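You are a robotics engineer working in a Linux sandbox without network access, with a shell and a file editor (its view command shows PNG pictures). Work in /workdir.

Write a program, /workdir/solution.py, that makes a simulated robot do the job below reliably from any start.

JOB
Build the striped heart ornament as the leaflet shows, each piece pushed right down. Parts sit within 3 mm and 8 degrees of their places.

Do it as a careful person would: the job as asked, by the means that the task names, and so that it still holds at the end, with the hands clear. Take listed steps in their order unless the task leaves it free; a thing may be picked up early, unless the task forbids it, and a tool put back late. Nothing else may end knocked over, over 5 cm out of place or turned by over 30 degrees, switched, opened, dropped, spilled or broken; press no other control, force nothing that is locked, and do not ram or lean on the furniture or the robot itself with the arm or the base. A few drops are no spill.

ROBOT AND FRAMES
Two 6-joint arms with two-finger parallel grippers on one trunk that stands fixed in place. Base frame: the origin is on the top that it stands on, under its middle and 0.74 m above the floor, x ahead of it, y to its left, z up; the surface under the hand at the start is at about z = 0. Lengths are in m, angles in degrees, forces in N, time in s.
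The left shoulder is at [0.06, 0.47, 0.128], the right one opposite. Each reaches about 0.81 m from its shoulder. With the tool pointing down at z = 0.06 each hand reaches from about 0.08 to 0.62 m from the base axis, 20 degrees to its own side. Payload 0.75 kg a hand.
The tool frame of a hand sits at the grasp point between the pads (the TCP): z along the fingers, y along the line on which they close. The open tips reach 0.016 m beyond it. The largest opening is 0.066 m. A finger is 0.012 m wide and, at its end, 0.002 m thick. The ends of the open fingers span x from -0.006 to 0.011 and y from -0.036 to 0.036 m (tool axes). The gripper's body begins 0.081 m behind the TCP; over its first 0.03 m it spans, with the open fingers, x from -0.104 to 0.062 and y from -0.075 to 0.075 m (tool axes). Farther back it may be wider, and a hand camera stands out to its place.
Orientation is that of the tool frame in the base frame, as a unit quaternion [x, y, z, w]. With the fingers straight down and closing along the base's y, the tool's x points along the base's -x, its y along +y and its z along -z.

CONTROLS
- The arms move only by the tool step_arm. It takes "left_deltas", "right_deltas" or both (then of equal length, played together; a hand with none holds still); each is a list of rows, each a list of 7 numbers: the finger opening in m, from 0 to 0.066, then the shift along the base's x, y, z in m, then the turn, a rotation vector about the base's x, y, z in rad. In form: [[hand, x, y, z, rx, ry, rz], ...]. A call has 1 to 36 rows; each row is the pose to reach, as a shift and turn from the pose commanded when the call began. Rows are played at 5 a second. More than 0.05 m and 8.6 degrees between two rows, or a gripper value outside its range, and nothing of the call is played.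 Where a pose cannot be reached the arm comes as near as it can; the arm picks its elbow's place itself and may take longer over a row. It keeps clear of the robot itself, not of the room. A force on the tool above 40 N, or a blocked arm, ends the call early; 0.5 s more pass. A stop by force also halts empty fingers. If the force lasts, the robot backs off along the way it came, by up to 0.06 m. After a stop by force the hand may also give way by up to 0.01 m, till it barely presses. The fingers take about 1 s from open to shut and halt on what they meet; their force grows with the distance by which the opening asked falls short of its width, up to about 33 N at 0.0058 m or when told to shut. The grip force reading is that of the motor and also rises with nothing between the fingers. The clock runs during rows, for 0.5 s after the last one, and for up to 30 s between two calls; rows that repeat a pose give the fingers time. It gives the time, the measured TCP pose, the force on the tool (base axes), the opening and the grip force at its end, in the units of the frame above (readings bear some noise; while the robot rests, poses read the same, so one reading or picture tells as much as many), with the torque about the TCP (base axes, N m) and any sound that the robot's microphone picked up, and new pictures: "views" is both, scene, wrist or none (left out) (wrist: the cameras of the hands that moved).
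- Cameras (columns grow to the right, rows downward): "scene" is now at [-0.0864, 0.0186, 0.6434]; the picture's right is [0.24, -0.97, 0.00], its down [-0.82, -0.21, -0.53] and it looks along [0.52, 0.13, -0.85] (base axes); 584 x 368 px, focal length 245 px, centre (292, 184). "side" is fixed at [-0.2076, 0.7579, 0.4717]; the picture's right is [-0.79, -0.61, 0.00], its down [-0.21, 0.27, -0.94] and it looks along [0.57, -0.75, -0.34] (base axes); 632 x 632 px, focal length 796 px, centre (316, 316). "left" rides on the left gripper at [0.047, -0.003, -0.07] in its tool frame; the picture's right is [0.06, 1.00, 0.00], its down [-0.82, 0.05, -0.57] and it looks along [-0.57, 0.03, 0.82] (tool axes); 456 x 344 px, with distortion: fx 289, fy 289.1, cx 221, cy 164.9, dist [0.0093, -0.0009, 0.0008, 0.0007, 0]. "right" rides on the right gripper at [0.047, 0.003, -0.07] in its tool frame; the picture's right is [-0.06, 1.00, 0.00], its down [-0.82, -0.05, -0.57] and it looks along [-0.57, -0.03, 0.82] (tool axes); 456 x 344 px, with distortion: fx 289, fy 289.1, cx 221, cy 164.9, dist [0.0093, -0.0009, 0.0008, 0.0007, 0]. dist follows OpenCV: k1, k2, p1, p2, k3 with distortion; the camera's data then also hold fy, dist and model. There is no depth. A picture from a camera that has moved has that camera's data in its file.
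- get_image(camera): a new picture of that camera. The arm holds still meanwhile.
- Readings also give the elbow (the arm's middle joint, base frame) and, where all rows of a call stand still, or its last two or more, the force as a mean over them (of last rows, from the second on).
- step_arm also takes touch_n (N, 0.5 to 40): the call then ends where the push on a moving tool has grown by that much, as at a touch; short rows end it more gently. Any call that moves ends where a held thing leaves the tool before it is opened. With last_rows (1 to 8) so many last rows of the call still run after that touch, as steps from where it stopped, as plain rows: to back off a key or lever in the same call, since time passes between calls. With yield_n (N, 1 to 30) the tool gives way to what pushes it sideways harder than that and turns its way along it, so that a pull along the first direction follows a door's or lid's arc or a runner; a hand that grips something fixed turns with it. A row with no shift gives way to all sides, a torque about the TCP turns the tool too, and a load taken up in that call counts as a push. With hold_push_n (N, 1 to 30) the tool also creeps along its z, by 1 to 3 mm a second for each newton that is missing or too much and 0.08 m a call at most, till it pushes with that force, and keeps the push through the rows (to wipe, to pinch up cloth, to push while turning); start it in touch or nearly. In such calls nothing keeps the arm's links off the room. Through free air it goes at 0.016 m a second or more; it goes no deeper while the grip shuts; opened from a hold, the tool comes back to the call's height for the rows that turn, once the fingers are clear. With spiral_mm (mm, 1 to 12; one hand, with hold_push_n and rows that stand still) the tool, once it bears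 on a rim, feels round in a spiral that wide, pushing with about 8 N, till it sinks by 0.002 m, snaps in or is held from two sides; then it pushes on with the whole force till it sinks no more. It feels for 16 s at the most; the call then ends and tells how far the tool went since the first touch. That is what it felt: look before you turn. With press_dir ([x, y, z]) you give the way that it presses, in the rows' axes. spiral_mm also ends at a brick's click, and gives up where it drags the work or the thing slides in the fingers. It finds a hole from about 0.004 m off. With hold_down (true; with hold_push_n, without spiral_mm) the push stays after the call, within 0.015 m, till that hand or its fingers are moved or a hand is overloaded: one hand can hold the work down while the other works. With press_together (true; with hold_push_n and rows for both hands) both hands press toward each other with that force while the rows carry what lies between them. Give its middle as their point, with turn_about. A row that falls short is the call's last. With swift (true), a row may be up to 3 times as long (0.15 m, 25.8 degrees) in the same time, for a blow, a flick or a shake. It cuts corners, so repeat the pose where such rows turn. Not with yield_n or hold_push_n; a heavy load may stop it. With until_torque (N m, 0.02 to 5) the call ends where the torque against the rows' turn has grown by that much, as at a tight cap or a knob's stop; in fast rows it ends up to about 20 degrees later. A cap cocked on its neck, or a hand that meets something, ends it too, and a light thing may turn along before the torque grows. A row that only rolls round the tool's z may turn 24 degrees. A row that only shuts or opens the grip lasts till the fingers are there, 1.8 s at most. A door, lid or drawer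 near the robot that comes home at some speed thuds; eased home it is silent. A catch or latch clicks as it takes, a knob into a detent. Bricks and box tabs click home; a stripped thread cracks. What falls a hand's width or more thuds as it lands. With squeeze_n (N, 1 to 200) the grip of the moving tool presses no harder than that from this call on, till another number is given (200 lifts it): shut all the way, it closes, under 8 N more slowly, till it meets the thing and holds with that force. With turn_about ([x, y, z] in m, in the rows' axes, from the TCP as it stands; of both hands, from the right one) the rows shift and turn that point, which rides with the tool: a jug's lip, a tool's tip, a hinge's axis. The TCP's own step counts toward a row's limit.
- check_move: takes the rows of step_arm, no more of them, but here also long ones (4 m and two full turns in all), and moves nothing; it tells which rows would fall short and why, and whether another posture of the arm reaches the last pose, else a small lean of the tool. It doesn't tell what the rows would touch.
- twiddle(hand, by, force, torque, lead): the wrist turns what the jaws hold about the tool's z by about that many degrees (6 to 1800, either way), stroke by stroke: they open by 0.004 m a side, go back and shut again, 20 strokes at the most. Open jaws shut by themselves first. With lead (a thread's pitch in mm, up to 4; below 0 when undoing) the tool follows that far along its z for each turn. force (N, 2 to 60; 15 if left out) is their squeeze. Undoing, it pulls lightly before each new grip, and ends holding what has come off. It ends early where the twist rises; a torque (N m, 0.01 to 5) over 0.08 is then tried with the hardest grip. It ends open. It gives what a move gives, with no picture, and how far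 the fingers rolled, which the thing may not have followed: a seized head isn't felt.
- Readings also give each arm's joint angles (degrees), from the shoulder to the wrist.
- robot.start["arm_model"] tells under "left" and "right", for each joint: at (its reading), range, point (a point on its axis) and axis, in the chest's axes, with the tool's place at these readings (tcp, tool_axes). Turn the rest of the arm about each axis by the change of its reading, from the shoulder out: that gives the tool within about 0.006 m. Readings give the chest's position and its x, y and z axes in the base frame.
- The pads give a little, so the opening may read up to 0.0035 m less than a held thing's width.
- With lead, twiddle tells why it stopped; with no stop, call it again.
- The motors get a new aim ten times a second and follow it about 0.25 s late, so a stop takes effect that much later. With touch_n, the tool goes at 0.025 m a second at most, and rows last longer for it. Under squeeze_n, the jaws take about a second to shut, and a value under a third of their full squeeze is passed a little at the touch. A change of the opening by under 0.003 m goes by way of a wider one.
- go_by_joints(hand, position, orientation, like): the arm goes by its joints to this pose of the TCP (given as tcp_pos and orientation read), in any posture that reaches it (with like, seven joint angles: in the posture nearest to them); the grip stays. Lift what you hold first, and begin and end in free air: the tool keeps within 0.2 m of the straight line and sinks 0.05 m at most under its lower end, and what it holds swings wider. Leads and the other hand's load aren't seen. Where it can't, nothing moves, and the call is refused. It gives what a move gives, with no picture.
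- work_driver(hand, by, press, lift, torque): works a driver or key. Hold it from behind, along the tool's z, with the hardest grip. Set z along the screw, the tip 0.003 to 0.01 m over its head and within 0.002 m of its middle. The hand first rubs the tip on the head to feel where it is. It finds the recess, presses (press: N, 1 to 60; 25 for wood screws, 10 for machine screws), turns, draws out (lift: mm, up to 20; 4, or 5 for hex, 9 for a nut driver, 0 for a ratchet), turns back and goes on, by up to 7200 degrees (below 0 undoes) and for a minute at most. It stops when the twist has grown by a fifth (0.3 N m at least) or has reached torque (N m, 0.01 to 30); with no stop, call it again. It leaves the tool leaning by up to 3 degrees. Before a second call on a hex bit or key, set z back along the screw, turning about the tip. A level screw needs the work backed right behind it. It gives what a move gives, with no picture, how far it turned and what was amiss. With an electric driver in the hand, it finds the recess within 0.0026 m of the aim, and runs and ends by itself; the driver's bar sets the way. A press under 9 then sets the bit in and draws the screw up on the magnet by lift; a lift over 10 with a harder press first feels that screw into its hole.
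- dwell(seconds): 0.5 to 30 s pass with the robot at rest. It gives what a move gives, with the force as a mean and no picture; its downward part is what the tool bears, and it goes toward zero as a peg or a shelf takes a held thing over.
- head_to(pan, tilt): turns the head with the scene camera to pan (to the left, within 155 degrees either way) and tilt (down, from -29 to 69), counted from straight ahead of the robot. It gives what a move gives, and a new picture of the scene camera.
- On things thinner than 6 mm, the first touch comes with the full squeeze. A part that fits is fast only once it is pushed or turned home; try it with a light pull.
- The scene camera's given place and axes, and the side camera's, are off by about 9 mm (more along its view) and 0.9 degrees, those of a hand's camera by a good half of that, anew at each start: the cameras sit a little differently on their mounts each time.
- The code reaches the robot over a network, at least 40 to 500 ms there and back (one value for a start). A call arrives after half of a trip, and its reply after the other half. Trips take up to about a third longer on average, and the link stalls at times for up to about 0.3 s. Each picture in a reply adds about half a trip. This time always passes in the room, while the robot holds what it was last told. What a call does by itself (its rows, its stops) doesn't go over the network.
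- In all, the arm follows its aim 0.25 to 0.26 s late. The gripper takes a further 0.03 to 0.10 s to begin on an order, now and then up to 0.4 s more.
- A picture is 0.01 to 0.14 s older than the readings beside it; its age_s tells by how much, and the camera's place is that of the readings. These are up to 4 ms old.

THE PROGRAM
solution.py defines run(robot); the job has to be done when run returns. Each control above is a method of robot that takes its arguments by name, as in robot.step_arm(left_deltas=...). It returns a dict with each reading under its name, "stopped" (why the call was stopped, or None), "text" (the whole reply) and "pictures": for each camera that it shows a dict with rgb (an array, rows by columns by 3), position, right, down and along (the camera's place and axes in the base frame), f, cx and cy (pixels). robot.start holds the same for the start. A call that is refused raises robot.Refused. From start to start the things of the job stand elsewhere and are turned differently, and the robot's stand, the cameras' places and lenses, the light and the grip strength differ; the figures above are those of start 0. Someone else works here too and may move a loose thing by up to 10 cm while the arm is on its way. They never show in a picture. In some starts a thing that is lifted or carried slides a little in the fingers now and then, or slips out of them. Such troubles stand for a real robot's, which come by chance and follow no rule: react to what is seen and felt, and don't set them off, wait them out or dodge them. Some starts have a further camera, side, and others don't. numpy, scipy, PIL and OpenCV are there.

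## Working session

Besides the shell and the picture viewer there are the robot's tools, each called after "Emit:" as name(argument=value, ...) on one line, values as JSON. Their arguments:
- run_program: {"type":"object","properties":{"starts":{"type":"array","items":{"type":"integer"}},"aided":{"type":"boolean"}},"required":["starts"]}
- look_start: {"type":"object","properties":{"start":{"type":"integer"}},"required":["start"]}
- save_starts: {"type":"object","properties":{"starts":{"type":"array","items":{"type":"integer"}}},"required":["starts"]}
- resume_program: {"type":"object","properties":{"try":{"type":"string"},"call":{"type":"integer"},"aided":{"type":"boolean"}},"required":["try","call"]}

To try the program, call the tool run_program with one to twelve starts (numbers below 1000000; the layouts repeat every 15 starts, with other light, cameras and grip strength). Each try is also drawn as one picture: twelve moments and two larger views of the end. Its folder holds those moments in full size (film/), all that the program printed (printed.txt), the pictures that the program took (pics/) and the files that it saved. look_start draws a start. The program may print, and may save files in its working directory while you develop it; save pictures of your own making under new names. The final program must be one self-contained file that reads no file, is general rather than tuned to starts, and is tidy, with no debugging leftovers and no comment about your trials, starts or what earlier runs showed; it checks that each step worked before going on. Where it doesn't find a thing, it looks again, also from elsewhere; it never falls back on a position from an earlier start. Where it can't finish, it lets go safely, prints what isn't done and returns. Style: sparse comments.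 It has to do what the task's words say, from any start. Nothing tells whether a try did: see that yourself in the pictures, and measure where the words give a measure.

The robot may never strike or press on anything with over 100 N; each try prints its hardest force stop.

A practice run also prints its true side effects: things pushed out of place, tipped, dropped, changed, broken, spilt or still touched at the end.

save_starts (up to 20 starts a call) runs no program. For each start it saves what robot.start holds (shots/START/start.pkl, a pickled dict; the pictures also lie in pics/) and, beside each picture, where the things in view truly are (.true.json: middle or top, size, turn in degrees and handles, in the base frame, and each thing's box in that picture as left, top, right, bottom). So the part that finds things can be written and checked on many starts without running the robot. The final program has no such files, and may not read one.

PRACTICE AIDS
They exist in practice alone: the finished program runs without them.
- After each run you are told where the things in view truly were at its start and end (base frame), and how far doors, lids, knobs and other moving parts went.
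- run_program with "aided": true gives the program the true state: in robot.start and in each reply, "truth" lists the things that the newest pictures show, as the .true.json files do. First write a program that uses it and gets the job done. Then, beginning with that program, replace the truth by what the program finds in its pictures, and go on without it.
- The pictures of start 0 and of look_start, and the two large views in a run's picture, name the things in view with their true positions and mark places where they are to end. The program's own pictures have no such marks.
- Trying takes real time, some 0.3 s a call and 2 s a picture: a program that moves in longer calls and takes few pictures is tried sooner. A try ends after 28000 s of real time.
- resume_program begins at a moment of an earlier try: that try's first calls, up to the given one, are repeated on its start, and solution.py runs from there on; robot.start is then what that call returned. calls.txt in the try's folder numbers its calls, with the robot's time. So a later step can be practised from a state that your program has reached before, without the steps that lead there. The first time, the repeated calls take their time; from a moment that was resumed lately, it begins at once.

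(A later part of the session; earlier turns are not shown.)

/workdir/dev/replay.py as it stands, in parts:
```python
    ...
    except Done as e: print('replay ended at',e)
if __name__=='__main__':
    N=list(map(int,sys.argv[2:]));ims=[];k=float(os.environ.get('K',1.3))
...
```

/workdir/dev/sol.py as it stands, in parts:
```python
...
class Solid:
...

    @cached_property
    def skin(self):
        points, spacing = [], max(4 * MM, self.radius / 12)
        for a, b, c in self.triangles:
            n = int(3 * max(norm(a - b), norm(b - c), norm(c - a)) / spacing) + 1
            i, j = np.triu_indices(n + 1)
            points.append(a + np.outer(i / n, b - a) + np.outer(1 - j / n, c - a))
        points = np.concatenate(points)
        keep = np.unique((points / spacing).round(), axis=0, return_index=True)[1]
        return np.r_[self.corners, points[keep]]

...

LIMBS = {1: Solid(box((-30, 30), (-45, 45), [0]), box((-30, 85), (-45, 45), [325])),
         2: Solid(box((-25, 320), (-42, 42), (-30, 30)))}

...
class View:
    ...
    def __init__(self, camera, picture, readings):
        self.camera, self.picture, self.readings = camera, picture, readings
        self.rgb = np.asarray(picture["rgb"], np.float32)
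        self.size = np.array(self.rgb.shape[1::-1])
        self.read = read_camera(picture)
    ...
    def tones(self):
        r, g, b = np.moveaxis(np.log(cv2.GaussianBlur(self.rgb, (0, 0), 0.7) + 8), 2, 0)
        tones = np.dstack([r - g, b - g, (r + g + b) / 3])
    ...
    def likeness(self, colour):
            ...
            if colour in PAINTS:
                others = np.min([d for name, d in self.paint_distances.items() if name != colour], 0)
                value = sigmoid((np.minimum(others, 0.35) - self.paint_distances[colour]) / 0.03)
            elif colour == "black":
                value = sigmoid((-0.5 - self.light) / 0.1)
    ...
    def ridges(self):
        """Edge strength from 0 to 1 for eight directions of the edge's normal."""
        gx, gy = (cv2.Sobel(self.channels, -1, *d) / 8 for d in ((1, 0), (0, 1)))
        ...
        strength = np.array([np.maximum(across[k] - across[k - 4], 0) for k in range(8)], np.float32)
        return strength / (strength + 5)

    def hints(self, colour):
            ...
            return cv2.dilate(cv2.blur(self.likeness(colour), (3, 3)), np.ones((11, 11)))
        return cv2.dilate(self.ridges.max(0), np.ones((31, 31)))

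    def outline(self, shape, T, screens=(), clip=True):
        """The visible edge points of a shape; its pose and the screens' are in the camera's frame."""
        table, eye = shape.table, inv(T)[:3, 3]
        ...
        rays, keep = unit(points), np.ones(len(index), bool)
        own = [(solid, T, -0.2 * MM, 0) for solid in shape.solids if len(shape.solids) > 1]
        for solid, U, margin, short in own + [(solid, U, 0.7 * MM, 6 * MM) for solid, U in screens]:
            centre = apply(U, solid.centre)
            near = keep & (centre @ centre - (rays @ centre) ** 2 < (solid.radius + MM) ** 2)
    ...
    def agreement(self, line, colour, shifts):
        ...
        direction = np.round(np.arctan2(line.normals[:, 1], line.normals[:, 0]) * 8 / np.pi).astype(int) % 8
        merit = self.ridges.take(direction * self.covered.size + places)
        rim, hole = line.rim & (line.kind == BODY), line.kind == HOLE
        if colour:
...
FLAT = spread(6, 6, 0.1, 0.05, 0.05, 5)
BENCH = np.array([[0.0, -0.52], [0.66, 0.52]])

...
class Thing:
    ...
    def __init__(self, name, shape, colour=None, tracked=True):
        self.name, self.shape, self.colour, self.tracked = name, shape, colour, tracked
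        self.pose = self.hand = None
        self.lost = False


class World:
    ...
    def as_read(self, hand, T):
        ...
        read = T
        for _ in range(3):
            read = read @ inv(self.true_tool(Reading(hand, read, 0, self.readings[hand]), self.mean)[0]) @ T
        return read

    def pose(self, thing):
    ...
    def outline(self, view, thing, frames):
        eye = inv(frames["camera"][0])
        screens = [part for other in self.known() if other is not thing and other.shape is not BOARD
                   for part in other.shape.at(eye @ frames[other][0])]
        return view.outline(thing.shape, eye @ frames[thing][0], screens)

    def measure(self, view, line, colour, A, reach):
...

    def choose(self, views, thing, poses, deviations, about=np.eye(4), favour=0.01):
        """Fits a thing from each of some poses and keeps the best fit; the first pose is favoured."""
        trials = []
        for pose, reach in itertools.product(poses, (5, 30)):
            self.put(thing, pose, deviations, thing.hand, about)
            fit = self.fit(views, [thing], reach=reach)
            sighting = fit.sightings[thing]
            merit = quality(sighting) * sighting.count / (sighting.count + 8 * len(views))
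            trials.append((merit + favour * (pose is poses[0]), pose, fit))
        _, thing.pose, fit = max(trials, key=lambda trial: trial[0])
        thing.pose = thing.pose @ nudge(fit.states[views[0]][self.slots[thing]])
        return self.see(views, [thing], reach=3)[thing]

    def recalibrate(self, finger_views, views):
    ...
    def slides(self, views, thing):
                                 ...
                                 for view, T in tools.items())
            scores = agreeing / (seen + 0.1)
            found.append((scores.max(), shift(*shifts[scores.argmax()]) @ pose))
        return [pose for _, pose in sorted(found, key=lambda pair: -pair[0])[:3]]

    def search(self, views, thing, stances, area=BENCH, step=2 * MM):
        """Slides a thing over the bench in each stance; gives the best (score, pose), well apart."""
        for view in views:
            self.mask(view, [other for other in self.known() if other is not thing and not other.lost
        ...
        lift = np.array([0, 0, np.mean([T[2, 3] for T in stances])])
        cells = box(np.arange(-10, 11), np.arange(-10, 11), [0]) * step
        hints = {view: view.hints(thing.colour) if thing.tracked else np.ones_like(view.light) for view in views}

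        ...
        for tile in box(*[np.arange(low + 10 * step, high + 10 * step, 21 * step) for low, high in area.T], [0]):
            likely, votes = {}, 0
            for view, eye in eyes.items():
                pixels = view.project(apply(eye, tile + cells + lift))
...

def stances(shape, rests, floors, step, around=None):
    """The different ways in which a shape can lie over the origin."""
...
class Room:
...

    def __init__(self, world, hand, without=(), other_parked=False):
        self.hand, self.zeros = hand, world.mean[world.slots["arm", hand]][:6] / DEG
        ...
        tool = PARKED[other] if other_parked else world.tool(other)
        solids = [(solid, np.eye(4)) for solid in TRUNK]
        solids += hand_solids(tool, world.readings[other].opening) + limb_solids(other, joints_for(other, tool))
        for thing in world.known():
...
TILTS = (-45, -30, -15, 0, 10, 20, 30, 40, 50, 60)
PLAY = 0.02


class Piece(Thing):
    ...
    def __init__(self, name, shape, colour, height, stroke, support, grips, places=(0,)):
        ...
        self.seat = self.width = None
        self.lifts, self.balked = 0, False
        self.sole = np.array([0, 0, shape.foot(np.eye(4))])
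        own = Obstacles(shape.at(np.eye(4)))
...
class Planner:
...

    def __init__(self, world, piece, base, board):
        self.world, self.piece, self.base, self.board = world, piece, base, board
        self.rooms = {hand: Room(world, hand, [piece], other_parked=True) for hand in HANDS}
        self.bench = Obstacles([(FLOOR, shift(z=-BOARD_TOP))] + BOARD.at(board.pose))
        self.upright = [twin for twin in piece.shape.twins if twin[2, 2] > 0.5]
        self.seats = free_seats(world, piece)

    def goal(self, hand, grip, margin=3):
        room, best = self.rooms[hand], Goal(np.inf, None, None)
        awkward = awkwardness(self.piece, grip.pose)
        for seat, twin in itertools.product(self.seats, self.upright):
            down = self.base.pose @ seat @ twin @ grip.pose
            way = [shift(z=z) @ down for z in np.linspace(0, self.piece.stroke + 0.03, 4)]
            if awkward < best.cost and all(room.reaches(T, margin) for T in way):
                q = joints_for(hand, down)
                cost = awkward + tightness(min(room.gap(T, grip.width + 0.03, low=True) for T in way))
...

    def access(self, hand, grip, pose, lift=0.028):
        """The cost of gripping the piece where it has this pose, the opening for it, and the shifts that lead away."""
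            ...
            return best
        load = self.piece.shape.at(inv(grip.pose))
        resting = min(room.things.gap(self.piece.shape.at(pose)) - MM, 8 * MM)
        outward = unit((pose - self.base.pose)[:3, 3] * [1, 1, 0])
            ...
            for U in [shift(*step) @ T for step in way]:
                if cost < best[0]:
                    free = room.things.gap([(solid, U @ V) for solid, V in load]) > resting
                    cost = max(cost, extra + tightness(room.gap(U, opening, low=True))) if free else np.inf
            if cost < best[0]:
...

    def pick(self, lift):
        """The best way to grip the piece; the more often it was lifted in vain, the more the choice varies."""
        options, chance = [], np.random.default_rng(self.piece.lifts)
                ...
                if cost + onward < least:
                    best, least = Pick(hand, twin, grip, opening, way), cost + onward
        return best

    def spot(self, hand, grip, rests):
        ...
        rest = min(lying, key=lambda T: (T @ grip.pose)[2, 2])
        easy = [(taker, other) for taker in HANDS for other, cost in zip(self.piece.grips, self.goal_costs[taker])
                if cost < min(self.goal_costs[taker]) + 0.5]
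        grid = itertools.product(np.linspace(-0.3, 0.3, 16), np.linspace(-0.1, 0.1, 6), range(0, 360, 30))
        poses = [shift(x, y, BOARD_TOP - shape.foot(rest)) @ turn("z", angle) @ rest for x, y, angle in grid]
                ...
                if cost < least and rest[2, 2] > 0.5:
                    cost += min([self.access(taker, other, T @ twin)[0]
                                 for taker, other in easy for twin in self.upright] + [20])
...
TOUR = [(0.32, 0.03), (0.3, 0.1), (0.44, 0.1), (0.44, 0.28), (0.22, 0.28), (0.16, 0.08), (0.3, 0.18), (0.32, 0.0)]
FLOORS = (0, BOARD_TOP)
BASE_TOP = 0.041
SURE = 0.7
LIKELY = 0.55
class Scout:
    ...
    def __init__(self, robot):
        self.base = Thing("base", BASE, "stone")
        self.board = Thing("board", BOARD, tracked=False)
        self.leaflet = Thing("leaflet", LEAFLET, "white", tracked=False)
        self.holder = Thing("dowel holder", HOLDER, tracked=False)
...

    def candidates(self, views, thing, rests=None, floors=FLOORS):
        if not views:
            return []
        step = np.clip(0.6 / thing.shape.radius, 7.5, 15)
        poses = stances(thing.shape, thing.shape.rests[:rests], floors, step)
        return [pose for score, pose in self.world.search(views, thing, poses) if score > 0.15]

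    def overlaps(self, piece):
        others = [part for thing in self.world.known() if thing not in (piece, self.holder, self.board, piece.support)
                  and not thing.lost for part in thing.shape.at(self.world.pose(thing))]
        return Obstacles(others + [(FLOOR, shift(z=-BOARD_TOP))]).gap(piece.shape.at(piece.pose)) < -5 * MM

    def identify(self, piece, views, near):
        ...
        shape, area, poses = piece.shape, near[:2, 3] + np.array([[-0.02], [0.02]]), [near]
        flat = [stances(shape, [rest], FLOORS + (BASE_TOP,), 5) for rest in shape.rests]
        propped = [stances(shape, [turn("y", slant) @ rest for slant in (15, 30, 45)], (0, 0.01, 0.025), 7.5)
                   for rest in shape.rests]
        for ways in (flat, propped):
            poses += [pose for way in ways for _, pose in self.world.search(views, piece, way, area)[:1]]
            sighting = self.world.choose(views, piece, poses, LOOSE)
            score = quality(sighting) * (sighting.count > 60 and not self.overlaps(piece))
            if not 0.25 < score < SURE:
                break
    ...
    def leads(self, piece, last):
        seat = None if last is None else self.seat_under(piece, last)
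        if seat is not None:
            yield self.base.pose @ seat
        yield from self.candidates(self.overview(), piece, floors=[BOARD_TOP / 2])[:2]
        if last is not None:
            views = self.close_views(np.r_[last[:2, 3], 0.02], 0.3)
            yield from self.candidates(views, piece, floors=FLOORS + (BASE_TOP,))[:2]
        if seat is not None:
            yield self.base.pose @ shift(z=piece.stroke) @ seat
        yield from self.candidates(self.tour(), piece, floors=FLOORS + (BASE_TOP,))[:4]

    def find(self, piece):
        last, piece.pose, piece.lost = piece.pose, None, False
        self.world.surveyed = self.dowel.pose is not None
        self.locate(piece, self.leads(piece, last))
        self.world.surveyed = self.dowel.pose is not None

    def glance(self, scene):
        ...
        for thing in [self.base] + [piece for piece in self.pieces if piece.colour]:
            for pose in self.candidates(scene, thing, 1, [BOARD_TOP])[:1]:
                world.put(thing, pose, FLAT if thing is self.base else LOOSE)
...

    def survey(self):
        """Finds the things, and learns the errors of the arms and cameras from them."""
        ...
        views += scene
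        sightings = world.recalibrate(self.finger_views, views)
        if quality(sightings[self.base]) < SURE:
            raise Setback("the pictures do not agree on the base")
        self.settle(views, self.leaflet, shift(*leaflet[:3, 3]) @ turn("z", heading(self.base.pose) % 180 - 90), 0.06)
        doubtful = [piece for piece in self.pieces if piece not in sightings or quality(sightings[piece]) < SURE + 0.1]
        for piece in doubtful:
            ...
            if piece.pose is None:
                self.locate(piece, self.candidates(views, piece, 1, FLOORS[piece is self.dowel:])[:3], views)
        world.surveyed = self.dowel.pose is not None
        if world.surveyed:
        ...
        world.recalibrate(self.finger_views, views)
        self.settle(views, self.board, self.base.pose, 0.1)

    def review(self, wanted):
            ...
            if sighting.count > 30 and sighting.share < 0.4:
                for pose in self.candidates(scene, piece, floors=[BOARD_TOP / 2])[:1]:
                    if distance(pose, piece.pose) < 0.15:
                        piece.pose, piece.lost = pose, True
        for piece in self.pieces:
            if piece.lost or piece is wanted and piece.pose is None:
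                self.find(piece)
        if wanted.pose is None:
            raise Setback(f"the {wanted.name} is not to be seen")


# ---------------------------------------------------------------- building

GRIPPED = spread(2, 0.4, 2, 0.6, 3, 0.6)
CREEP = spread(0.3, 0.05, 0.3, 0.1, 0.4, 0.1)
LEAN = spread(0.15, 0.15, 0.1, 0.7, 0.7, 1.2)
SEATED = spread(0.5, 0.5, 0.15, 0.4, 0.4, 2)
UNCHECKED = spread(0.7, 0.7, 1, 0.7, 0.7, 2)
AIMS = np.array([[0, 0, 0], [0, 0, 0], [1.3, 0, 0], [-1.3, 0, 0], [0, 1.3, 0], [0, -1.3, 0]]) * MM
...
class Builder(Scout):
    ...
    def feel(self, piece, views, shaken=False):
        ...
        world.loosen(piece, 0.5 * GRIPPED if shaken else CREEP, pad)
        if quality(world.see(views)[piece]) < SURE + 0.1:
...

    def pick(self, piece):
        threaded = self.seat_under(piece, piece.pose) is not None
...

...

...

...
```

```bash
cd /workdir/dev; cp -r ../src /tmp/src_015; cat > /tmp/e1.py <<'EOF'
from ed import sub
# ---- memory
sub('''        self.rgb = np.asarray(picture["rgb"], np.float32)
''','''        self.rgb = np.asarray(picture["rgb"])
''')
sub('''        self.camera, self.picture, self.readings = camera, picture, readings
''','''        self.camera, self.readings = camera, readings
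''')
sub('''    @cached_property
    def channels(self):
        mix = np.array([[0.33, 0.33, 0.33], [1, -1, 0], [0.5, 0.5, -1]], np.float32)
        return cv2.GaussianBlur(self.rgb, (0, 0), 0.7) @ mix.T
''','''    def smoothed(self):
        return cv2.GaussianBlur(self.rgb.astype(np.float32), (0, 0), 0.7)

    @cached_property
    def channels(self):
        return self.smoothed() @ np.float32([[0.33, 0.33, 0.33], [1, -1, 0], [0.5, 0.5, -1]]).T
''')
sub('''np.log(cv2.GaussianBlur(self.rgb, (0, 0), 0.7) + 8)''','''np.log(self.smoothed() + 8)''')
sub('''    @cached_property
    def paint_distances(self):
        distances = {}
        for name, (lit, shaded) in PAINTS.items():
            u, v = self.tones[..., 0] - lit[0], self.tones[..., 1] - lit[1]
            du, dv = shaded[0] - lit[0], shaded[1] - lit[1]
            t = np.clip((u * du + v * dv) / (du * du + dv * dv), 0, 1)
            distances[name] = np.hypot(u - t * du, v - t * dv)
        return distances
''','''    def paint_distance(self, colour):
        lit, shaded = PAINTS[colour]
        u, v = self.tones[..., 0] - lit[0], self.tones[..., 1] - lit[1]
        du, dv = shaded[0] - lit[0], shaded[1] - lit[1]
        t = np.clip((u * du + v * dv) / (du * du + dv * dv), 0, 1)
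        return np.hypot(u - t * du, v - t * dv)

    @cached_property
    def nearest_paints(self):
        return np.sort([self.paint_distance(colour) for colour in PAINTS], 0)[:2].copy()
''')
sub('''                others = np.min([d for name, d in self.paint_distances.items() if name != colour], 0)
                value = sigmoid((np.minimum(others, 0.35) - self.paint_distances[colour]) / 0.03)
''','''                own, (nearest, second) = self.paint_distance(colour), self.nearest_paints
                value = sigmoid((np.minimum(np.where(own > nearest, nearest, second), 0.35) - own) / 0.03)
''')
sub('''        """Edge strength from 0 to 1 for eight''','''        """Edge strength from 0 to 255 for eight''')
sub('''        return strength / (strength + 5)
''','''        return (255 * strength / (strength + 5)).astype(np.uint8)
''')
sub('''        return cv2.dilate(self.ridges.max(0), np.ones((31, 31)))''','''        return cv2.dilate(self.ridges.max(0), np.ones((31, 31))) / np.float32(255)''')
sub('''self.covered.size + places)
''','''self.covered.size + places) / np.float32(255)
''')
# ---- same colour behind
sub('''        """The visible edge points of a shape; its pose and the screens' are in the camera's frame."""''',
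'''        """A shape's edge points, less those behind a screen or before a backdrop; all in the camera's frame."""''')
sub('''screens=(), clip=True):''','''screens=(), backdrops=(), clip=True):''')
sub('''        own = [(solid, T, -0.2 * MM, 0) for solid in shape.solids if len(shape.solids) > 1]
        for solid, U, margin, short in own + [(solid, U, 0.7 * MM, 6 * MM) for solid, U in screens]:
''','''        hiding = [(solid, T, -0.2 * MM, 0) for solid in shape.solids if len(shape.solids) > 1]
        hiding += [(*part, 0.7 * MM, 6 * MM) for part in screens] + [(*part, MM, -1) for part in backdrops]
        for solid, U, margin, short in hiding:
''')
sub('''        eye = inv(frames["camera"][0])
        screens = [part for other in self.known() if other is not thing and other.shape is not BOARD
                   for part in other.shape.at(eye @ frames[other][0])]
        return view.outline(thing.shape, eye @ frames[thing][0], screens)
''','''        eye, screens, backdrops = inv(frames["camera"][0]), [], []
        for other in self.known():
            if other is not thing and other.shape is not BOARD:
                alike = other.colour == thing.colour and thing.colour in PAINTS
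                (backdrops if alike else screens).extend(other.shape.at(eye @ frames[other][0]))
        return view.outline(thing.shape, eye @ frames[thing][0], screens, backdrops)
''')
# ---- choose
sub('''    def choose(self, views, thing, poses, deviations, about=np.eye(4), favour=0.01):
        """Fits a thing from each of some poses and keeps the best fit; the first pose is favoured."""
        trials = []
        for pose, reach in itertools.product(poses, (5, 30)):
            self.put(thing, pose, deviations, thing.hand, about)
            fit = self.fit(views, [thing], reach=reach)
            sighting = fit.sightings[thing]
            merit = quality(sighting) * sighting.count / (sighting.count + 8 * len(views))
            trials.append((merit + favour * (pose is poses[0]), pose, fit))
        _, thing.pose, fit = max(trials, key=lambda trial: trial[0])
        thing.pose = thing.pose @ nudge(fit.states[views[0]][self.slots[thing]])
        return self.see(views, [thing], reach=3)[thing]
''','''    def choose(self, views, thing, poses, deviations, about=np.eye(4), favour=0):
        """Fits a thing from each of some poses and keeps the best fit, which with a favour may be the present one."""
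        def trial(reach, bonus=0):
            fit = self.fit(views, [thing], reach=reach)
            sighting = fit.sightings[thing]
            merit = quality(sighting) * sighting.count / (sighting.count + 8 * len(views))
            return merit + bonus, thing.pose @ nudge(fit.states[views[0]][self.slots[thing]]), self.cov.copy()

        trials = [trial(5, favour)] if favour else []
        for pose, reach in itertools.product(poses, (5, 30)):
            self.put(thing, pose, deviations, thing.hand, about)
            trials.append(trial(reach))
        _, thing.pose, self.cov = max(trials, key=lambda result: result[0])
        return self.see(views, [thing], reach=3)[thing]
''')
sub('''            scores = agreeing / (seen + 0.1)
''','''            scores = agreeing / (seen + 0.1) - 3 * norm(shifts, axis=1) - 0.002 * abs(swing)
''')
# ---- ground
sub('''    def search(self, views, thing, stances, area=BENCH, step=2 * MM):
        """Slides a thing over the bench in each stance; gives the best (score, pose), well apart."""
''','''    def ground(self, points):
        """The height of the bench, the board or the base under some points."""
        heights = np.zeros(len(points))
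        for thing in self.known():
            if thing.shape in (BOARD, BASE):
                solid = thing.shape.solids[0]
                local = apply(inv(thing.pose), points) * [1, 1, 0] + solid.centre
                over = (local @ solid.planes[:, :3].T + solid.planes[:, 3]).max(1) < 0
                heights = np.maximum(heights, over * apply(thing.pose, solid.corners)[:, 2].max())
        return heights

    def search(self, views, thing, stances, area=BENCH, grounded=False, step=2 * MM):
        """Slides a thing over the bench in each stance; gives the best (score, pose), well apart."""
''')
sub('''        cells = box(np.arange(-10, 11), np.arange(-10, 11), [0]) * step
''','''        cells = box(np.arange(-10, 11), np.arange(-10, 11), [0]) * step
''')
sub('''            likely, votes = {}, 0
''','''            likely, votes, cells[:, 2] = {}, 0, grounded * self.ground(tile + cells)
''')
sub('''BENCH = np.array([[0.0, -0.52], [0.66, 0.52]])''','''BENCH = np.array([[0.0, -0.52], [0.62, 0.52]])''')
sub('''        self.pose = self.hand = None
        self.lost = False
''','''        self.pose = self.hand = self.origin = None
        self.lost = False
''')
sub('''LIMBS = {1: Solid(box((-30, 30), (-45, 45), [0]), box((-30, 85), (-45, 45), [325])),
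         2: Solid(box((-25, 320), (-42, 42), (-30, 30)))}''','''LIMBS = {1: Solid(box((-30, 30), (-45, 45), [0]), box((-30, 85), (-45, 45), [325])),
         2: Solid(box((-25, 90), (-42, 42), (-30, 30)), box([320], (-33, 33), (-30, 30)))}''')
EOF
python3 /tmp/e1.py 2>&1 | tail -3 || true; PYTHONPATH=. python3 /tmp/e1.py; python3 - <<'EOF'
import json,glob
xs=[]
for s in range(15):
    for c in ('scene',):
        for t in json.load(open(f'/workdir/shots/{s}/pics/000_{c}.true.json'))['things']:
            if any(k in t['name'] for k in ('heart slat','lobe','wooden')): xs.append((t['centre'][0],t['centre'][1],s,t['name']))
print(sorted(xs)[:3],sorted(xs)[-4:]); print(sorted(xs,key=lambda x:x[1])[:3],sorted(xs,key=lambda x:x[1])[-3:])
EOF
```

```text
  File "/tmp/e1.py", line 1, in <module>
    from ed import sub
ModuleNotFoundError: No module named 'ed'
[(0.085, -0.046, 0, 'wooden spool'), (0.085, 0.189, 2, 'red heart lobe'), (0.103, 0.033, 12, 'red heart lobe')] [(0.481, 0.316, 13, 'red heart lobe'), (0.482, -0.254, 9, 'white heart slat'), (0.494, -0.238, 12, 'red heart lobe'), (0.561, -0.259, 0, 'white heart slat')]
[(0.403, -0.309, 7, 'white heart slat'), (0.297, -0.307, 4, 'pink heart slat'), (0.277, -0.303, 1, 'purple heart slat')] [(0.41, 0.356, 3, 'teal heart slat'), (0.351, 0.369, 5, 'blue heart slat'), (0.233, 0.374, 13, 'blue heart slat')]
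```

```bash
cd /workdir/dev; cat > /tmp/e2.py <<'EOF'
from ed import sub
sub('''    def __init__(self, world, hand, without=(), other_parked=False):''','''    def __init__(self, world, hand, without=(), planned=(), other_parked=False):''')
sub('''        solids = [(solid, np.eye(4)) for solid in TRUNK]
''','''        solids = [(solid, np.eye(4)) for solid in TRUNK] + list(planned)
''')
sub('''        self.lifts, self.balked = 0, False
''','''        self.lifts, self.balked, self.accessible = 0, False, False
''')
sub('''    def __init__(self, world, piece, base, board):
        self.world, self.piece, self.base, self.board = world, piece, base, board
        self.rooms = {hand: Room(world, hand, [piece], other_parked=True) for hand in HANDS}
''','''    def __init__(self, world, piece, base, board, built=()):
        self.world, self.piece, self.base, self.board = world, piece, base, board
        planned = [part for other in built for seat in other.seats for part in other.shape.at(base.pose @ seat)]
        self.rooms = {hand: Room(world, hand, [piece, *built], planned, other_parked=True) for hand in HANDS}
''')
sub('''        self.seats = free_seats(world, piece)

''','''        self.seats = free_seats(world, piece)

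    @cached_property
    def when_due(self):
        """The planner for the time when the earlier pieces are in."""
        earlier = self.world.things[:self.world.things.index(self.piece)]
        built = [other for other in earlier if isinstance(other, Piece) and other.seat is None]
        return Planner(self.world, self.piece, self.base, self.board, built) if built else self

''')
sub('''        load = self.piece.shape.at(inv(grip.pose))
        resting =''','''        load, own = self.piece.shape.at(inv(grip.pose)), Obstacles(self.piece.shape.at(pose))
        resting =''')
sub('''            if cost < best[0]:
                best = cost, opening, (way[0], way[-1])
''','''            steps = np.r_[np.linspace(0, way[0], 4), np.linspace(way[0], way[-1], 9)]
            if cost < best[0] and all(own.gap(hand_solids(shift(*step) @ T, opening)) > 4 * MM for step in steps):
                best = cost, opening, (way[0], way[-1])
''')
sub('''    def pick(self, lift):
        """The best way to grip the piece; the more often it was lifted in vain, the more the choice varies."""''',
'''    def pick(self, lift=LIFT):
        """The cost and plan of the best grip; the more often the piece was lifted in vain, the more they vary."""''')
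sub('''                    best, least = Pick(hand, twin, grip, opening, way), cost + onward
        return best
''','''                    best, least = Pick(hand, twin, grip, opening, way), cost + onward
        return least, best
''')
sub('''    def access(self, hand, grip, pose, lift=0.028):''','''    def access(self, hand, grip, pose, lift=LIFT):''')
sub('''PLAY = 0.02
''','''PLAY = 0.02
LIFT = 0.028
''')
sub('''        easy = [(taker, other) for taker in HANDS for other, cost in zip(self.piece.grips, self.goal_costs[taker])
                if cost < min(self.goal_costs[taker]) + 0.5]
''','''        easy = [(taker, other) for taker, costs in self.when_due.goal_costs.items()
                for other, cost in zip(self.piece.grips, costs) if cost < min(costs) + 0.5]
''')
sub('''min([self.access(taker, other, T @ twin)[0]''','''min([self.when_due.access(taker, other, T @ twin)[0]''')
# scout
sub('''FLOORS = (0, BOARD_TOP)
BASE_TOP = 0.041
''','')
sub('''        self.base = Thing("base", BASE, "stone")
''','''        self.base = Thing("base", BASE, "stone")
        self.base.seat = np.eye(4)
''')
sub('''    def candidates(self, views, thing, rests=None, floors=FLOORS):
        if not views:
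            return []
        step = np.clip(0.6 / thing.shape.radius, 7.5, 15)
        poses = stances(thing.shape, thing.shape.rests[:rests], floors, step)
        return [pose for score, pose in self.world.search(views, thing, poses) if score > 0.15]
''','''    def candidates(self, views, thing, area=BENCH, rests=None, floor=0):
        if not views:
            return []
        poses = stances(thing.shape, thing.shape.rests[:rests], [floor], np.clip(0.6 / thing.shape.radius, 7.5, 15))
        return [pose for score, pose in self.world.search(views, thing, poses, area, not floor) if score > 0.15]
''')
sub('''    def overlaps(self, piece):
        others = [part for thing in self.world.known() if thing not in (piece, self.holder, self.board, piece.support)
                  and not thing.lost for part in thing.shape.at(self.world.pose(thing))]
        return Obstacles(others + [(FLOOR, shift(z=-BOARD_TOP))]).gap(piece.shape.at(piece.pose)) < -5 * MM
''','''    def plausibility(self, piece):
        """Nil if the piece would reach into something, and less than one if nothing known bears it."""
        def gap(without):
            others = [part for thing in self.world.known() if thing not in without and not thing.lost
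                      for part in thing.shape.at(self.world.pose(thing))]
            return Obstacles(others + [(FLOOR, shift(z=-BOARD_TOP))]).gap(piece.shape.at(piece.pose))

        return (gap([piece, piece.support, self.holder, self.board]) > -5 * MM) * (0.85 + 0.15 * (gap([piece]) < 6 * MM))
''')
sub('''        flat = [stances(shape, [rest], FLOORS + (BASE_TOP,), 5) for rest in shape.rests]
''','''        flat = [stances(shape, [rest], [0], 5) for rest in shape.rests]
''')
sub('''self.world.search(views, piece, way, area)[:1]]''','''self.world.search(views, piece, way, area, ways is flat)[:1]]''')
sub('''            score = quality(sighting) * (sighting.count > 60 and not self.overlaps(piece))
''','''            score = quality(sighting) * (sighting.count > 60) * self.plausibility(piece)
''')
sub('''        seat = None if last is None else self.seat_under(piece, last)
        if seat is not None:
            yield self.base.pose @ seat
        yield from self.candidates(self.overview(), piece, floors=[BOARD_TOP / 2])[:2]
        if last is not None:
            views = self.close_views(np.r_[last[:2, 3], 0.02], 0.3)
            yield from self.candidates(views, piece, floors=FLOORS + (BASE_TOP,))[:2]
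        if seat is not None:
            yield self.base.pose @ shift(z=piece.stroke) @ seat
        yield from self.candidates(self.tour(), piece, floors=FLOORS + (BASE_TOP,))[:4]
''','''        """Places to look at closely: on the seat, along the way that the piece came, and then anywhere."""
        if last is not None:
            seat = self.seat_under(piece, last)
            if seat is not None:
                yield self.base.pose @ seat
            ends = np.array([T[:3, 3] for T in (last, piece.origin) if T is not None])
            views, area = self.overview(), surroundings(ends, 0.14)
            if piece.colour:
                yield from self.candidates(views, piece, area)[:2]
            for x, y, _ in np.linspace(ends[0], ends[-1], 1 + int(norm(ends[0] - ends[-1]) / 0.15)):
                views += self.close_views(np.array([x, y, 0.02]), 0.3)
            yield from self.candidates(views, piece, area)[:3]
            if seat is not None:
                yield self.base.pose @ shift(z=piece.stroke) @ seat
        if piece.colour:
            yield from self.candidates(self.overview(), piece)[:1]
        yield from self.candidates(self.tour(), piece)[:4]
''')
sub('''self.candidates(scene, thing, 1, [BOARD_TOP])[:1]''','''self.candidates(scene, thing, rests=1, floor=BOARD_TOP)[:1]''')
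sub('''        doubtful = [piece for piece''','''        self.settle(views, self.board, self.base.pose, 0.1)
        doubtful = [piece for piece''')
sub('''                self.locate(piece, self.candidates(views, piece, 1, FLOORS[piece is self.dowel:])[:3], views)
''','''                area = surroundings(apply(self.board.pose, BOARD.corners), -0.02) if piece is self.dowel else BENCH
                self.locate(piece, self.candidates(views, piece, area, rests=1)[:3], views)
        for piece in world.tracked():
            self.level(piece)
''')
sub('''        world.recalibrate(self.finger_views, views)
        self.settle(views, self.board, self.base.pose, 0.1)
''','''        world.recalibrate(self.finger_views, views)
''')
sub('''    def survey(self):''','''    def level(self, thing):
        """A thing that stands nearly flat on the ground does so exactly, and so tells which way is up."""
        place = thing.pose[:3, 3]
        flat = shift(*place[:2], self.world.ground(place[None])[0] - thing.shape.foot(np.eye(4)))
        flat = flat @ turn("z", heading(thing.pose))
        if distance(flat, thing.pose) < 3 * MM and angle_between(flat, thing.pose) < 0.1 / thing.shape.radius:
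            self.world.put(thing, flat, LOOSE if thing is self.dowel else FLAT)

    def survey(self):''')
sub('''                for pose in self.candidates(scene, piece, floors=[BOARD_TOP / 2])[:1]:
                    if distance(pose, piece.pose) < 0.15:
                        piece.pose, piece.lost = pose, True
''','''                for pose in self.candidates(scene, piece, surroundings(piece.pose[None, :3, 3], 0.12))[:1]:
                    piece.pose, piece.lost = pose, True
''')
sub('''        last, piece.pose, piece.lost = piece.pose, None, False
        self.world.surveyed = self.dowel.pose is not None
        self.locate(piece, self.leads(piece, last))
        self.world.surveyed = self.dowel.pose is not None
''','''        last, piece.pose, piece.lost, piece.accessible = piece.pose, None, False, False
        self.world.surveyed = self.dowel.pose is not None
        self.locate(piece, self.leads(piece, last))
        self.world.surveyed, piece.origin = self.dowel.pose is not None, None
''')
sub('''def stances(shape''','''def surroundings(points, margin):
    return np.clip([points[:, :2].min(0) - margin, points[:, :2].max(0) + margin], *BENCH)


def stances(shape''')
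# job
sub('''        if quality(world.see(views)[piece]) < SURE + 0.1:
            world.choose(views, piece, [piece.pose] + world.slides(views, piece), GRIPPED, pad, favour=0.07)

    def pick(self, piece):
        threaded = self.seat_under(piece, piece.pose) is not None
        plan = self.planner(piece).pick(0.028 + threaded * piece.stroke)
        piece.lifts += 1
        if plan is None:
            self.world.lose(piece)
            raise Setback(f"the {piece.name} cannot be gripped where it lies")
        self.arms.park(OTHER[plan.hand])
        self.grasp(piece, *plan)
        tool = self.world.tool(plan.hand)
''','''        if quality(world.see(views)[piece]) < SURE + 0.1 and self.clearance(piece) > MM:
            views = views[:1] + self.arms.picture("scene")
            world.choose(views, piece, world.slides(views, piece), GRIPPED, pad, favour=0.05)

    def clearance(self, piece):
        """How far the piece is above the mouth of its support."""
        seat = self.seat_under(piece, self.world.pose(piece))
        return np.inf if seat is None else self.height(piece) - (self.base.pose @ seat)[2, 3] - piece.stroke

    def pick(self, piece):
        _, plan = self.planner(piece).pick(LIFT - min(self.clearance(piece), 0))
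        piece.lifts += 1
        if plan is None:
            piece.lost = piece.lifts % 4 == 1
            raise Setback(f"the {piece.name} cannot be gripped where it lies")
        self.arms.park(OTHER[plan.hand])
        self.grasp(piece, *plan)
        piece.origin = tool = self.world.tool(plan.hand)
''')
sub('''        support = piece.support
        relative = seat if support is self.base else inv(support.seat) @ seat
        return support.pose @ shift(z=piece.stroke) @ relative
''','''        return piece.support.pose @ shift(z=piece.stroke) @ inv(piece.support.seat) @ seat
''')
sub('''        return self.height(piece) - home[2, 3] < 4 * MM
''','''        return self.height(piece) - home[2, 3] < min(0.4 * piece.stroke, 8 * MM)
''')
sub('''        for piece in self.pieces:
            if piece is self.dowel and piece.seat is not None:
                self.world.loosen(piece, LEAN, shift(*piece.sole))
            elif piece.seat is not None:
                relative = inv(piece.support.seat) @ piece.seat
                swing = np.clip((heading(inv(piece.support.pose) @ piece.pose) + 90) % 180 - 90, -6, 6)
                self.world.put_on(piece, piece.support, relative @ turn("z", swing), deviations, shift(*piece.sole))

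    def count_in(self, piece, seat):
        piece.seat = seat
        if piece is self.dowel:
            self.world.put_on(piece, self.base, seat, LEAN, shift(*piece.sole))
        self.unsettle()
''','''        self.world.loosen(self.base, NUDGED)
        for piece in self.pieces:
            if piece.seat is not None:
                relative, sole = inv(piece.support.seat) @ piece.seat, shift(*piece.sole)
                askew = [inv(piece.support.pose @ relative) @ piece.pose @ twin for twin in piece.shape.twins]
                play, doubt = (DOWEL_PLAY, LEAN) if piece is self.dowel else (SLAT_PLAY, deviations)
                kept = nudge(np.clip(twist_of(max(askew, key=np.trace)), -play, play))
                self.world.put_on(piece, piece.support, relative @ sole @ kept @ inv(sole), doubt, sole)

    def count_in(self, piece, seat):
        piece.seat = seat
        if piece is self.dowel:
            piece.pose = self.base.pose @ seat
        self.unsettle()
''')
sub('''SEATED = spread''','''NUDGED = spread(0.2, 0.2, 0, 0, 0, 0.1)
DOWEL_PLAY = spread(0, 0, 0, 1.6, 1.6, 2.5)
SLAT_PLAY = spread(0, 0, 0, 0, 0, 6)
SEATED = spread''')
sub('''        seat = self.seat_under(piece, self.world.pose(piece))
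        for _ in range(0 if seat is None else 3):
            height = self.height(piece) - self.mouth(piece, seat)[2, 3]
            if height < 0.012:
                self.arms.rise(piece.hand, 0.04 - height, "none")
''','''        for _ in range(3):
            if self.clearance(piece) < 0.012:
                self.arms.rise(piece.hand, 0.04 - self.clearance(piece), "none")
''')
sub('''        else:
            self.pick(piece)

''','''        else:
            self.pick(next(filter(self.hemmed_in, self.pieces[self.pieces.index(piece) + 1:]), piece))

    def hemmed_in(self, piece):
        """Whether a piece had better be moved now, as the ornament will come to stand in the way of it."""
        if piece.accessible or piece.pose is None or piece.lifts > 1 or distance(piece.pose, self.base.pose) > 0.22:
            return False
        planner = self.planner(piece)
        later, _ = planner.when_due.pick()
        piece.accessible = later < 14
        now, plan = (np.inf, None) if piece.accessible else planner.pick()
        return now + 4 < later and planner.spot(plan.hand, plan.grip, piece.shape.rests[:1]) is not None

''')
sub('''        if goal.cost < 16 * piece.lifts and not balked:''','''        if goal.cost < 16 * piece.lifts and planner.when_due is planner and not balked:''')
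sub('''        plan = self.planner(piece).pick(0.028 + piece.stroke)''','''        _, plan = self.planner(piece).pick(LIFT + piece.stroke)''')
EOF
PYTHONPATH=. python3 /tmp/e2.py && python3 build.py && cat > tplan.py <<'EOF'
from dbg import *
def true_world(s):
    st=pickle.load(open(f'../shots/{s}/start.pkl','rb'));tr={}
    for c in ('scene','side','left','right'):
        if os.path.exists(f'/workdir/shots/{s}/pics/000_{c}.true.json'):
            for t in json.load(open(f'/workdir/shots/{s}/pics/000_{c}.true.json'))['things']: tr[(t['name'],tuple(t['centre']))]=t
    tr=[t for t in tr.values() if 'corners' not in t]
    class R: start=st
    b=Builder(R);w=b.world;w.surveyed=True
    for t in [b.base]+b.pieces:
        k={'spool':'wooden'}.get(t.name,t.colour if 'slat' in t.name else t.name.split()[-1]);x=[x for x in tr if k in x['name']][0];tr.remove(x)
        R=turn('z',x['yaw'])@turn('x',90*(x['tilt']>45))
        if 0<x['tilt']<45: R=R@turn('y',-x['tilt']*np.sign(R[0,0])) if s else R@turn('x',x['tilt']*np.sign(R[0,1]))
        w.put(t,shift(*x['centre'][:2],x['foot_top_z'][0]-t.shape.foot(R))@R,LOOSE)
    y=b.base.pose[1,3];w.put(b.board,shift(.35,y)@turn('z',90),FLAT);w.put(b.leaflet,shift(.4995,y),FLAT);w.put(b.holder,shift(.255,y+.145,.019),FLAT)
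    for h in HANDS: w.readings[h]=Reading(h,PARKED[h],WIDE)
    return b
def desc(g):
    p=(g.pose@PAD)[:3,3]*1e3;return f"{np.degrees(np.arcsin(-g.pose[0,2])):.0f}/{p[0]:.0f}"
def plan(b,p,routes=True):
    w=b.world;o=p.name[:2]+':';k=None;G=Goal(np.inf,None,None)
    for it in range(5):
        pl=b.planner(p)
        if k is None:
            c,k=pl.pick();p.lifts+=1
            if k is None: o+='NOPICK';break
            h,g=k.hand,k.grip;T=p.pose@k.twin@g.pose;o+=f"{h[0]}{desc(g)}g{1e3*pl.rooms[h].gap(T,k.opening,low=True):.0f}";T=shift(*k.way[1])@T
            if routes and Room(w,h).route(PARKED[h],T,k.opening) is None: o+='NOROUTE0'
        G=pl.goal(h,g)
        if G.cost<16*p.lifts:
            if routes and pl.rooms[h].route(T,shift(z=p.stroke+.03)@b.base.pose@G.seat@G.twin@g.pose,g.width,p.shape.at(inv(g.pose))) is None: o+='NOROUTE'
            o+=f'c{G.cost:.0f}';break
        sp=pl.spot(h,g,p.shape.rests[:1] if p is not b.dowel else [])
        if sp: p.pose=sp[0];k=None;o+='>spot>';continue
        c,m=pl.meeting(h,g)
        if not m:
            sp=pl.spot(h,g,p.shape.rests[p is b.dowel:])
            if sp: p.pose=sp[0];k=None;o+='>SPOT2>';continue
            o+='NOMEET';break
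        h,g=OTHER[h],m.grip;T=m.place@m.twin@g.pose;o+=f'>meet{c:.0f}>{desc(g)}'
    return o,G.seat if G.seat is not None else pl.seats[0]
if __name__=='__main__':
  for s in sys.argv[1:]:
    b=true_world(int(s));out=[];t0=time.time();P=b.pieces
    if int(s)>=15: P[-1].pose,P[-2].pose=P[-2].pose,P[-1].pose
    for i,p in enumerate(P):
        for q in P[i+1:]:
            if b.hemmed_in(q):
                pl=b.planner(q);c,k=pl.pick();q.pose=pl.spot(k.hand,k.grip,q.shape.rests[:1])[0];q.lifts+=1;out.append(f'[EARLY {q.name[:2]} {c:.0f}]')
        o,seat=plan(b,p);p.seat=seat;p.pose=b.base.pose@seat;out.append(o)
    print(s,*out,round(time.time()-t0),flush=True)
EOF
(python3 tplan.py 0 1 2 3 4 5 6 7 8 9 10 11 12 13 14 > /tmp/a.txt 2>&1 & python3 tplan.py 15 16 17 18 19 20 21 22 23 24 25 26 27 28 29 > /tmp/b.txt 2>&1; wait); cat /tmp/a.txt; awk '{print $1,$2,$3,$4,$(NF-2),$(NF-1),$NF}' /tmp/b.txt
```

```text
0 do:l50/-2g25c1 sp:r25/-4g25>spot>l52/-4g8c2 pu:r40/20g24c4 bl:l20/12g25c2 wh:r40/12g7c2 te:l20/0g12c2 pi:r30/0g23c1 fi:l30/0g24c1 se:l30/0g20c1 30
1 [EARLY se 9] do:l50/-2g25c1 sp:r52/-4g8c2 pu:r-30/0g18>spot>r40/20g18c4 bl:l20/12g23c2 wh:r20/12g14c2 te:l30/0g25c1 pi:r30/0g25c1 fi:l20/0g25c2 se:l30/0g25c1 11
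2 do:l50/-2g25c1 sp:r52/-4g8c2 pu:l20/0g20>spot>l40/20g15c4 bl:l30/0g18c1 wh:r30/0g11c1 te:l30/0g25c1 pi:r30/0g24c1 fi:l30/0g25c1 se:r30/0g25c1 9
3 do:l50/-2g25c1 sp:r52/-4g8c2 pu:r40/20g24c4 bl:l30/0g25c1 wh:r30/0g25c1 te:l20/0g25c2 pi:r30/45g9>spot>r30/0g25c1 fi:l30/0g25c1 se:r-15/0g18>spot>r30/0g25c1 18
4 do:l50/-2g25c1 sp:r52/-4g8c2 pu:r40/20g23c4 bl:l30/0g18c1 wh:r20/12g11c2 te:l30/0g23c1 pi:r30/0g23c1 fi:l30/0g25c1 se:r30/0g21c1 5
5 do:l50/-2g25c1 sp:r52/-4g8c2 pu:r40/12g11c3 bl:l30/0g23c1 wh:r30/0g15c1 te:l30/0g16c1 pi:r30/0g25c1 fi:l20/0g16c2 se:l30/0g25c1 6
6 do:l50/-2g25c1 sp:l52/-4g8c2 pu:r40/20g24c4 bl:l30/0g18c1 wh:r30/0g21c1 te:l30/0g25c1 pi:r30/0g25c1 fi:l30/0g25c1 se:r30/0g14c1 4
7 do:l50/-2g25c1 sp:r52/-4g8c2 pu:r40/20g15c4 bl:l30/0g25c1 wh:r30/0g15c1 te:l30/0g25c1 pi:r30/0g25c1 fi:l30/0g18c1 se:r30/0g25c1 6
8 do:l50/-2g25c1 sp:l52/-4g8c2 pu:l-15/0g25>spot>r40/20g16c4 bl:l30/0g18c1 wh:l30/0g25c1 te:l20/0g25c2 pi:r30/0g25c1 fi:l40/0g25c1 se:l30/0g25c1 8
9 do:l50/-2g25c1 sp:r52/-4g7c2 pu:r10/0g25>spot>r40/20g15c4 bl:l30/0g25c1 wh:r30/0g23c1 te:l30/0g24c1 pi:r30/0g25c1 fi:l30/0g25c1 se:r30/0g25c1 7
10 do:r50/-2g25c1 sp:r52/-4g8c2 pu:r-15/0g17>spot>r40/20g16c4 bl:l30/12g16c2 wh:l30/30g25>meet2>30/0c1 te:l30/0g25c1 pi:r30/0g25c1 fi:l30/0g25c1 se:r30/0g25c1 59
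11 do:l50/-2g25c1 sp:l52/-4g8c2 pu:r40/20g20c4 bl:l30/0g25c1 wh:r30/0g16c1 te:l20/0g16c2 pi:r30/0g25c1 fi:l30/0g22c1 se:l30/0g25c1 6
12 do:l50/-2g25c1 sp:l52/-4g8c2 pu:r30/10g10>meet4>50/20c3 bl:l20/12g25c2 wh:r30/0g25c1 te:l30/0g18c1 pi:r30/0g24c1 fi:l30/0g15c1 se:r30/0g25c1 31
13 [EARLY se 3] do:l50/-2g25c1 sp:r52/-4g8c2 pu:r40/20g10c4 bl:l20/12g25c2 wh:r30/0g14c1 te:l40/12g14c2 pi:r30/0g24c1 fi:l20/0g25c2 se:l30/0g25c1 7
14 do:l50/-2g25c1 sp:r52/-4g8c2 pu:r10/0g25>spot>r40/20g15c4 bl:l30/0g25c1 wh:r30/0g18c1 te:l30/0g25c1 pi:r30/0g23c1 fi:l30/0g20c1 se:l30/0g17c1 6
15 do:l50/-2g25c1 sp:r25/-4g25>spot>l52/-4g8c2 pu:r40/20g24c4 fi:l30/0g20c1 se:l30/0g24c1 31
16 do:l50/-2g25c1 sp:r52/-4g8c2 pu:r-30/0g18>spot>r40/20g18c4 fi:l-15/12g22>spot>l30/0g16c1 se:l20/0g25c2 8
17 do:l50/-2g25c1 sp:r52/-4g8c2 pu:l20/0g20>spot>l40/20g15c4 fi:r30/0g25c1 se:l30/0g25c1 8
18 do:l50/-2g25c1 sp:r52/-4g8c2 pu:r40/20g24c4 fi:r-15/0g18>spot>r30/0g25c1 se:l30/0g25c1 18
19 do:l50/-2g25c1 sp:r52/-4g8c2 pu:r40/20g23c4 fi:r30/0g21c1 se:l30/0g25c1 5
20 do:l50/-2g25c1 sp:r52/-4g8c2 pu:r40/12g11c3 fi:l30/0g25c1 se:l20/0g16c2 6
21 do:l50/-2g25c1 sp:l52/-4g8c2 pu:r40/20g24c4 fi:r30/0g14c1 se:l30/0g25c1 4
22 do:l50/-2g25c1 sp:r52/-4g8c2 pu:r40/20g15c4 fi:r30/0g25c1 se:l30/0g18c1 6
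23 do:l50/-2g25c1 sp:l52/-4g8c2 pu:l-15/0g25>spot>r40/20g16c4 fi:l30/0g25c1 se:l40/0g25c1 8
24 do:l50/-2g25c1 sp:r52/-4g7c2 pu:r10/0g25>spot>r40/20g15c4 fi:r30/0g25c1 se:l30/0g25c1 6
Traceback (most recent call recent call last):
File "/workdir/dev/tplan.py", line 44, 44, in <module>awk: cmd. line:1: (FILENAME=/tmp/b.txt FNR=13) fatal: attempt to access field -1
```

```bash
cd /workdir/dev; tail -8 /tmp/b.txt; (python3 t4.py 015_start10 > /tmp/a.txt 2>&1; cut -c1-200 /tmp/a.txt | head -30)
```

```text
24 do:l50/-2g25c1 sp:r52/-4g7c2 pu:r10/0g25>spot>r40/20g15c4 bl:l30/0g25c1 wh:r30/0g23c1 te:l30/0g24c1 pi:r30/0g25c1 fi:r30/0g25c1 se:l30/0g25c1 6
Traceback (most recent call last):
  File "/workdir/dev/tplan.py", line 44, in <module>
    b=true_world(int(s));out=[];t0=time.time();P=b.pieces
  File "/workdir/dev/tplan.py", line 11, in true_world
    k={'spool':'wooden'}.get(t.name,t.colour if 'slat' in t.name else t.name.split()[-1]);x=[x for x in tr if k in x['name']][0];tr.remove(x)
                                                                                            ~~~~~~~~~~~~~~~~~~~~~~~~~~~~~~~~~^^^
IndexError: list index out of range
le[196.9  -7.3   1.2] lean[ 0. -0.] yaw90.0
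bo[41.5  2.4  0.1] lean[ 0. -0.] yaw-0.0
1 recal ba5036:95/92 pu643:98/97 bl1371:90/88 wh1951:66/27 te1602:98/96 pi1984:85/80 r11592:95/92 r2143:38/32
1    choose r2 -> 143:38/32 r2[ -15.8 -455.5   30.3] lean[-2.3 -0. ] yaw38.1
1    choose r2 -> 143:58/52 r2[  -1.8 -474.3   45.4] lean[-1.6  6.2] yaw35.6
1    identify r2 -> 0.469 r2[  -1.8 -474.3   45.4] lean[-1.6  6.2] yaw35.6
1    choose r2 -> 1553:93/90 r2[137.3  -6.6  28.1] lean[-0.9  0. ] yaw-0.2
1    identify r2 -> 0.913 r2[137.3  -6.6  28.1] lean[-0.9  0. ] yaw-0.2
1    choose wh -> 1563:88/81 wh[-143.   -60.9   10.8] lean[-57.2   3.2] yaw-3.2
1    identify wh -> 0.843 wh[-143.   -60.9   10.8] lean[-57.2   3.2] yaw-3.2
1    choose sp -> 1787:83/78 sp[  51.  -143.7   25.7] lean[-0.1 -0.2] yaw-88.2
1    identify sp -> 0.808 sp[  51.  -143.7   25.7] lean[-0.1 -0.2] yaw-88.2
1    choose do -> 1621:81/70 do[-55.8 145.7  92.8] lean[ 0.1 -0.8] yaw-88.7
1    identify do -> 0.751 do[-55.8 145.7  92.8] lean[ 0.1 -0.8] yaw-88.7
1 recal ba4933:96/95 do1251:85/82 sp1790:83/79 pu644:98/97 bl1317:93/91 wh1565:86/78 te1602:98/96 pi1984:84/80 r11592:95/92 r21565:94/90
1 == review do t=87
2 == grasp do right 50/[-2.  0.  0.] 0.032 t=101
```

```bash
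cd /workdir/dev; mkdir -p /tmp/w1 /tmp/w2; one(){ (cd /tmp/$1; for r in ${@:2}; do PYTHONPATH=/workdir/dev python3 /workdir/dev/t4.py $r 2>&1 | grep -v "choose\|==" | cut -c1-130 | sed -n '1,2p;/identify do/p;$p'; done); }; one w1 015_start1 015_start12 > /tmp/a.txt & one w2 015_start20 014_start7 > /tmp/b.txt; wait; cat /tmp/a.txt /tmp/b.txt
```

```text
Traceback (most recent call last):
  File "/workdir/dev/t4.py", line 1, in <module>
ModuleNotFoundError: No module named 'cv2'
Traceback (most recent call last):
  File "/workdir/dev/t4.py", line 1, in <module>
ModuleNotFoundError: No module named 'cv2'
Traceback (most recent call last):
  File "/workdir/dev/t4.py", line 1, in <module>
ModuleNotFoundError: No module named 'cv2'
Traceback (most recent call last):
  File "/workdir/dev/t4.py", line 1, in <module>
ModuleNotFoundError: No module named 'cv2'
```

```bash
cd /workdir/dev; one(){ (cd /tmp/$1; for r in ${@:2}; do python3 /workdir/dev/t4.py $r 2>&1 | grep -v "choose\|==\|^$" | cut -c1-150 | sed -n '1,2p;/identify do/p;$p'; done); }; one w1 015_start1 015_start12 > /tmp/a.txt & one w2 015_start20 014_start7 > /tmp/b.txt; wait; cat /tmp/a.txt /tmp/b.txt
```

```text
le[195.6  -3.    1.2] lean[ 0. -0.] yaw89.8
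bo[40.2  1.5  0.1] lean[ 0. -0.] yaw-0.2
1    identify do -> 0.785 do[-55.4 145.2  91.8] lean[ 0.2 -0.4] yaw-89.3
1 recal ba5063:96/94 do1159:88/82 sp1983:81/77 pu1041:94/92 bl1165:96/93 wh1650:96/93 te1475:97/93 pi2600:87/82 r11310:94/91 r21721:93/90
le[196.8  -4.8   1.4] lean[-0. -0.] yaw90.0
bo[40.4  0.7  0.1] lean[-0. -0.] yaw-0.0
1    identify do -> 0.793 do[-55.  145.2  91.1] lean[-0.3 -0.3] yaw89.5
1 recal ba4817:95/93 do1185:92/88 sp1361:78/73 pu973:82/75 bl1378:94/93 wh1355:97/92 te1759:93/89 pi2650:86/82 r1891:84/81 r21425:91/85
le[192.5  -2.6   1.2] lean[ 0. -0.] yaw89.1
bo[38.1 -0.8  0.1] lean[ 0. -0.] yaw0.1
1    identify do -> 0.819 do[-54.7 145.7  91.5] lean[ 0.3 -0.4] yaw-89.7
1 recal ba4561:96/94 do1292:91/88 sp1757:84/79 pu1012:97/97 bl866:89/88 wh1673:92/89 te1456:98/96 pi2246:91/87 r11795:95/93 r21530:92/86
le[194.7  -3.9   1.3] lean[ 0. -0.] yaw88.9
bo[40.5  0.6  0.2] lean[ 0. -0.] yaw-0.1
1    identify do -> 0.861 do[-55.5 145.4  90.4] lean[ 0.6 -0.4] yaw89.8
1 recal ba4630:97/95 do1067:93/91 sp2320:86/82 pu1298:95/94 bl1467:97/97 wh1214:95/94 te1155:97/95 pi2761:91/86 r1810:95/91 r21481:95/92
```

```bash
cd /workdir/dev; python3 - <<'EOF'
from ed import sub
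sub('''        self.settle(views, self.board, self.base.pose, 0.1)
''','''        self.leaflet.pose = self.leaflet.pose @ shift(-5 * MM)
        self.settle(views, self.board, self.base.pose, 0.1)
''')
EOF
python3 build.py log; cat mon.sh; (nohup bash mon.sh >/dev/null 2>&1 &)
```

```text
(no output)
```

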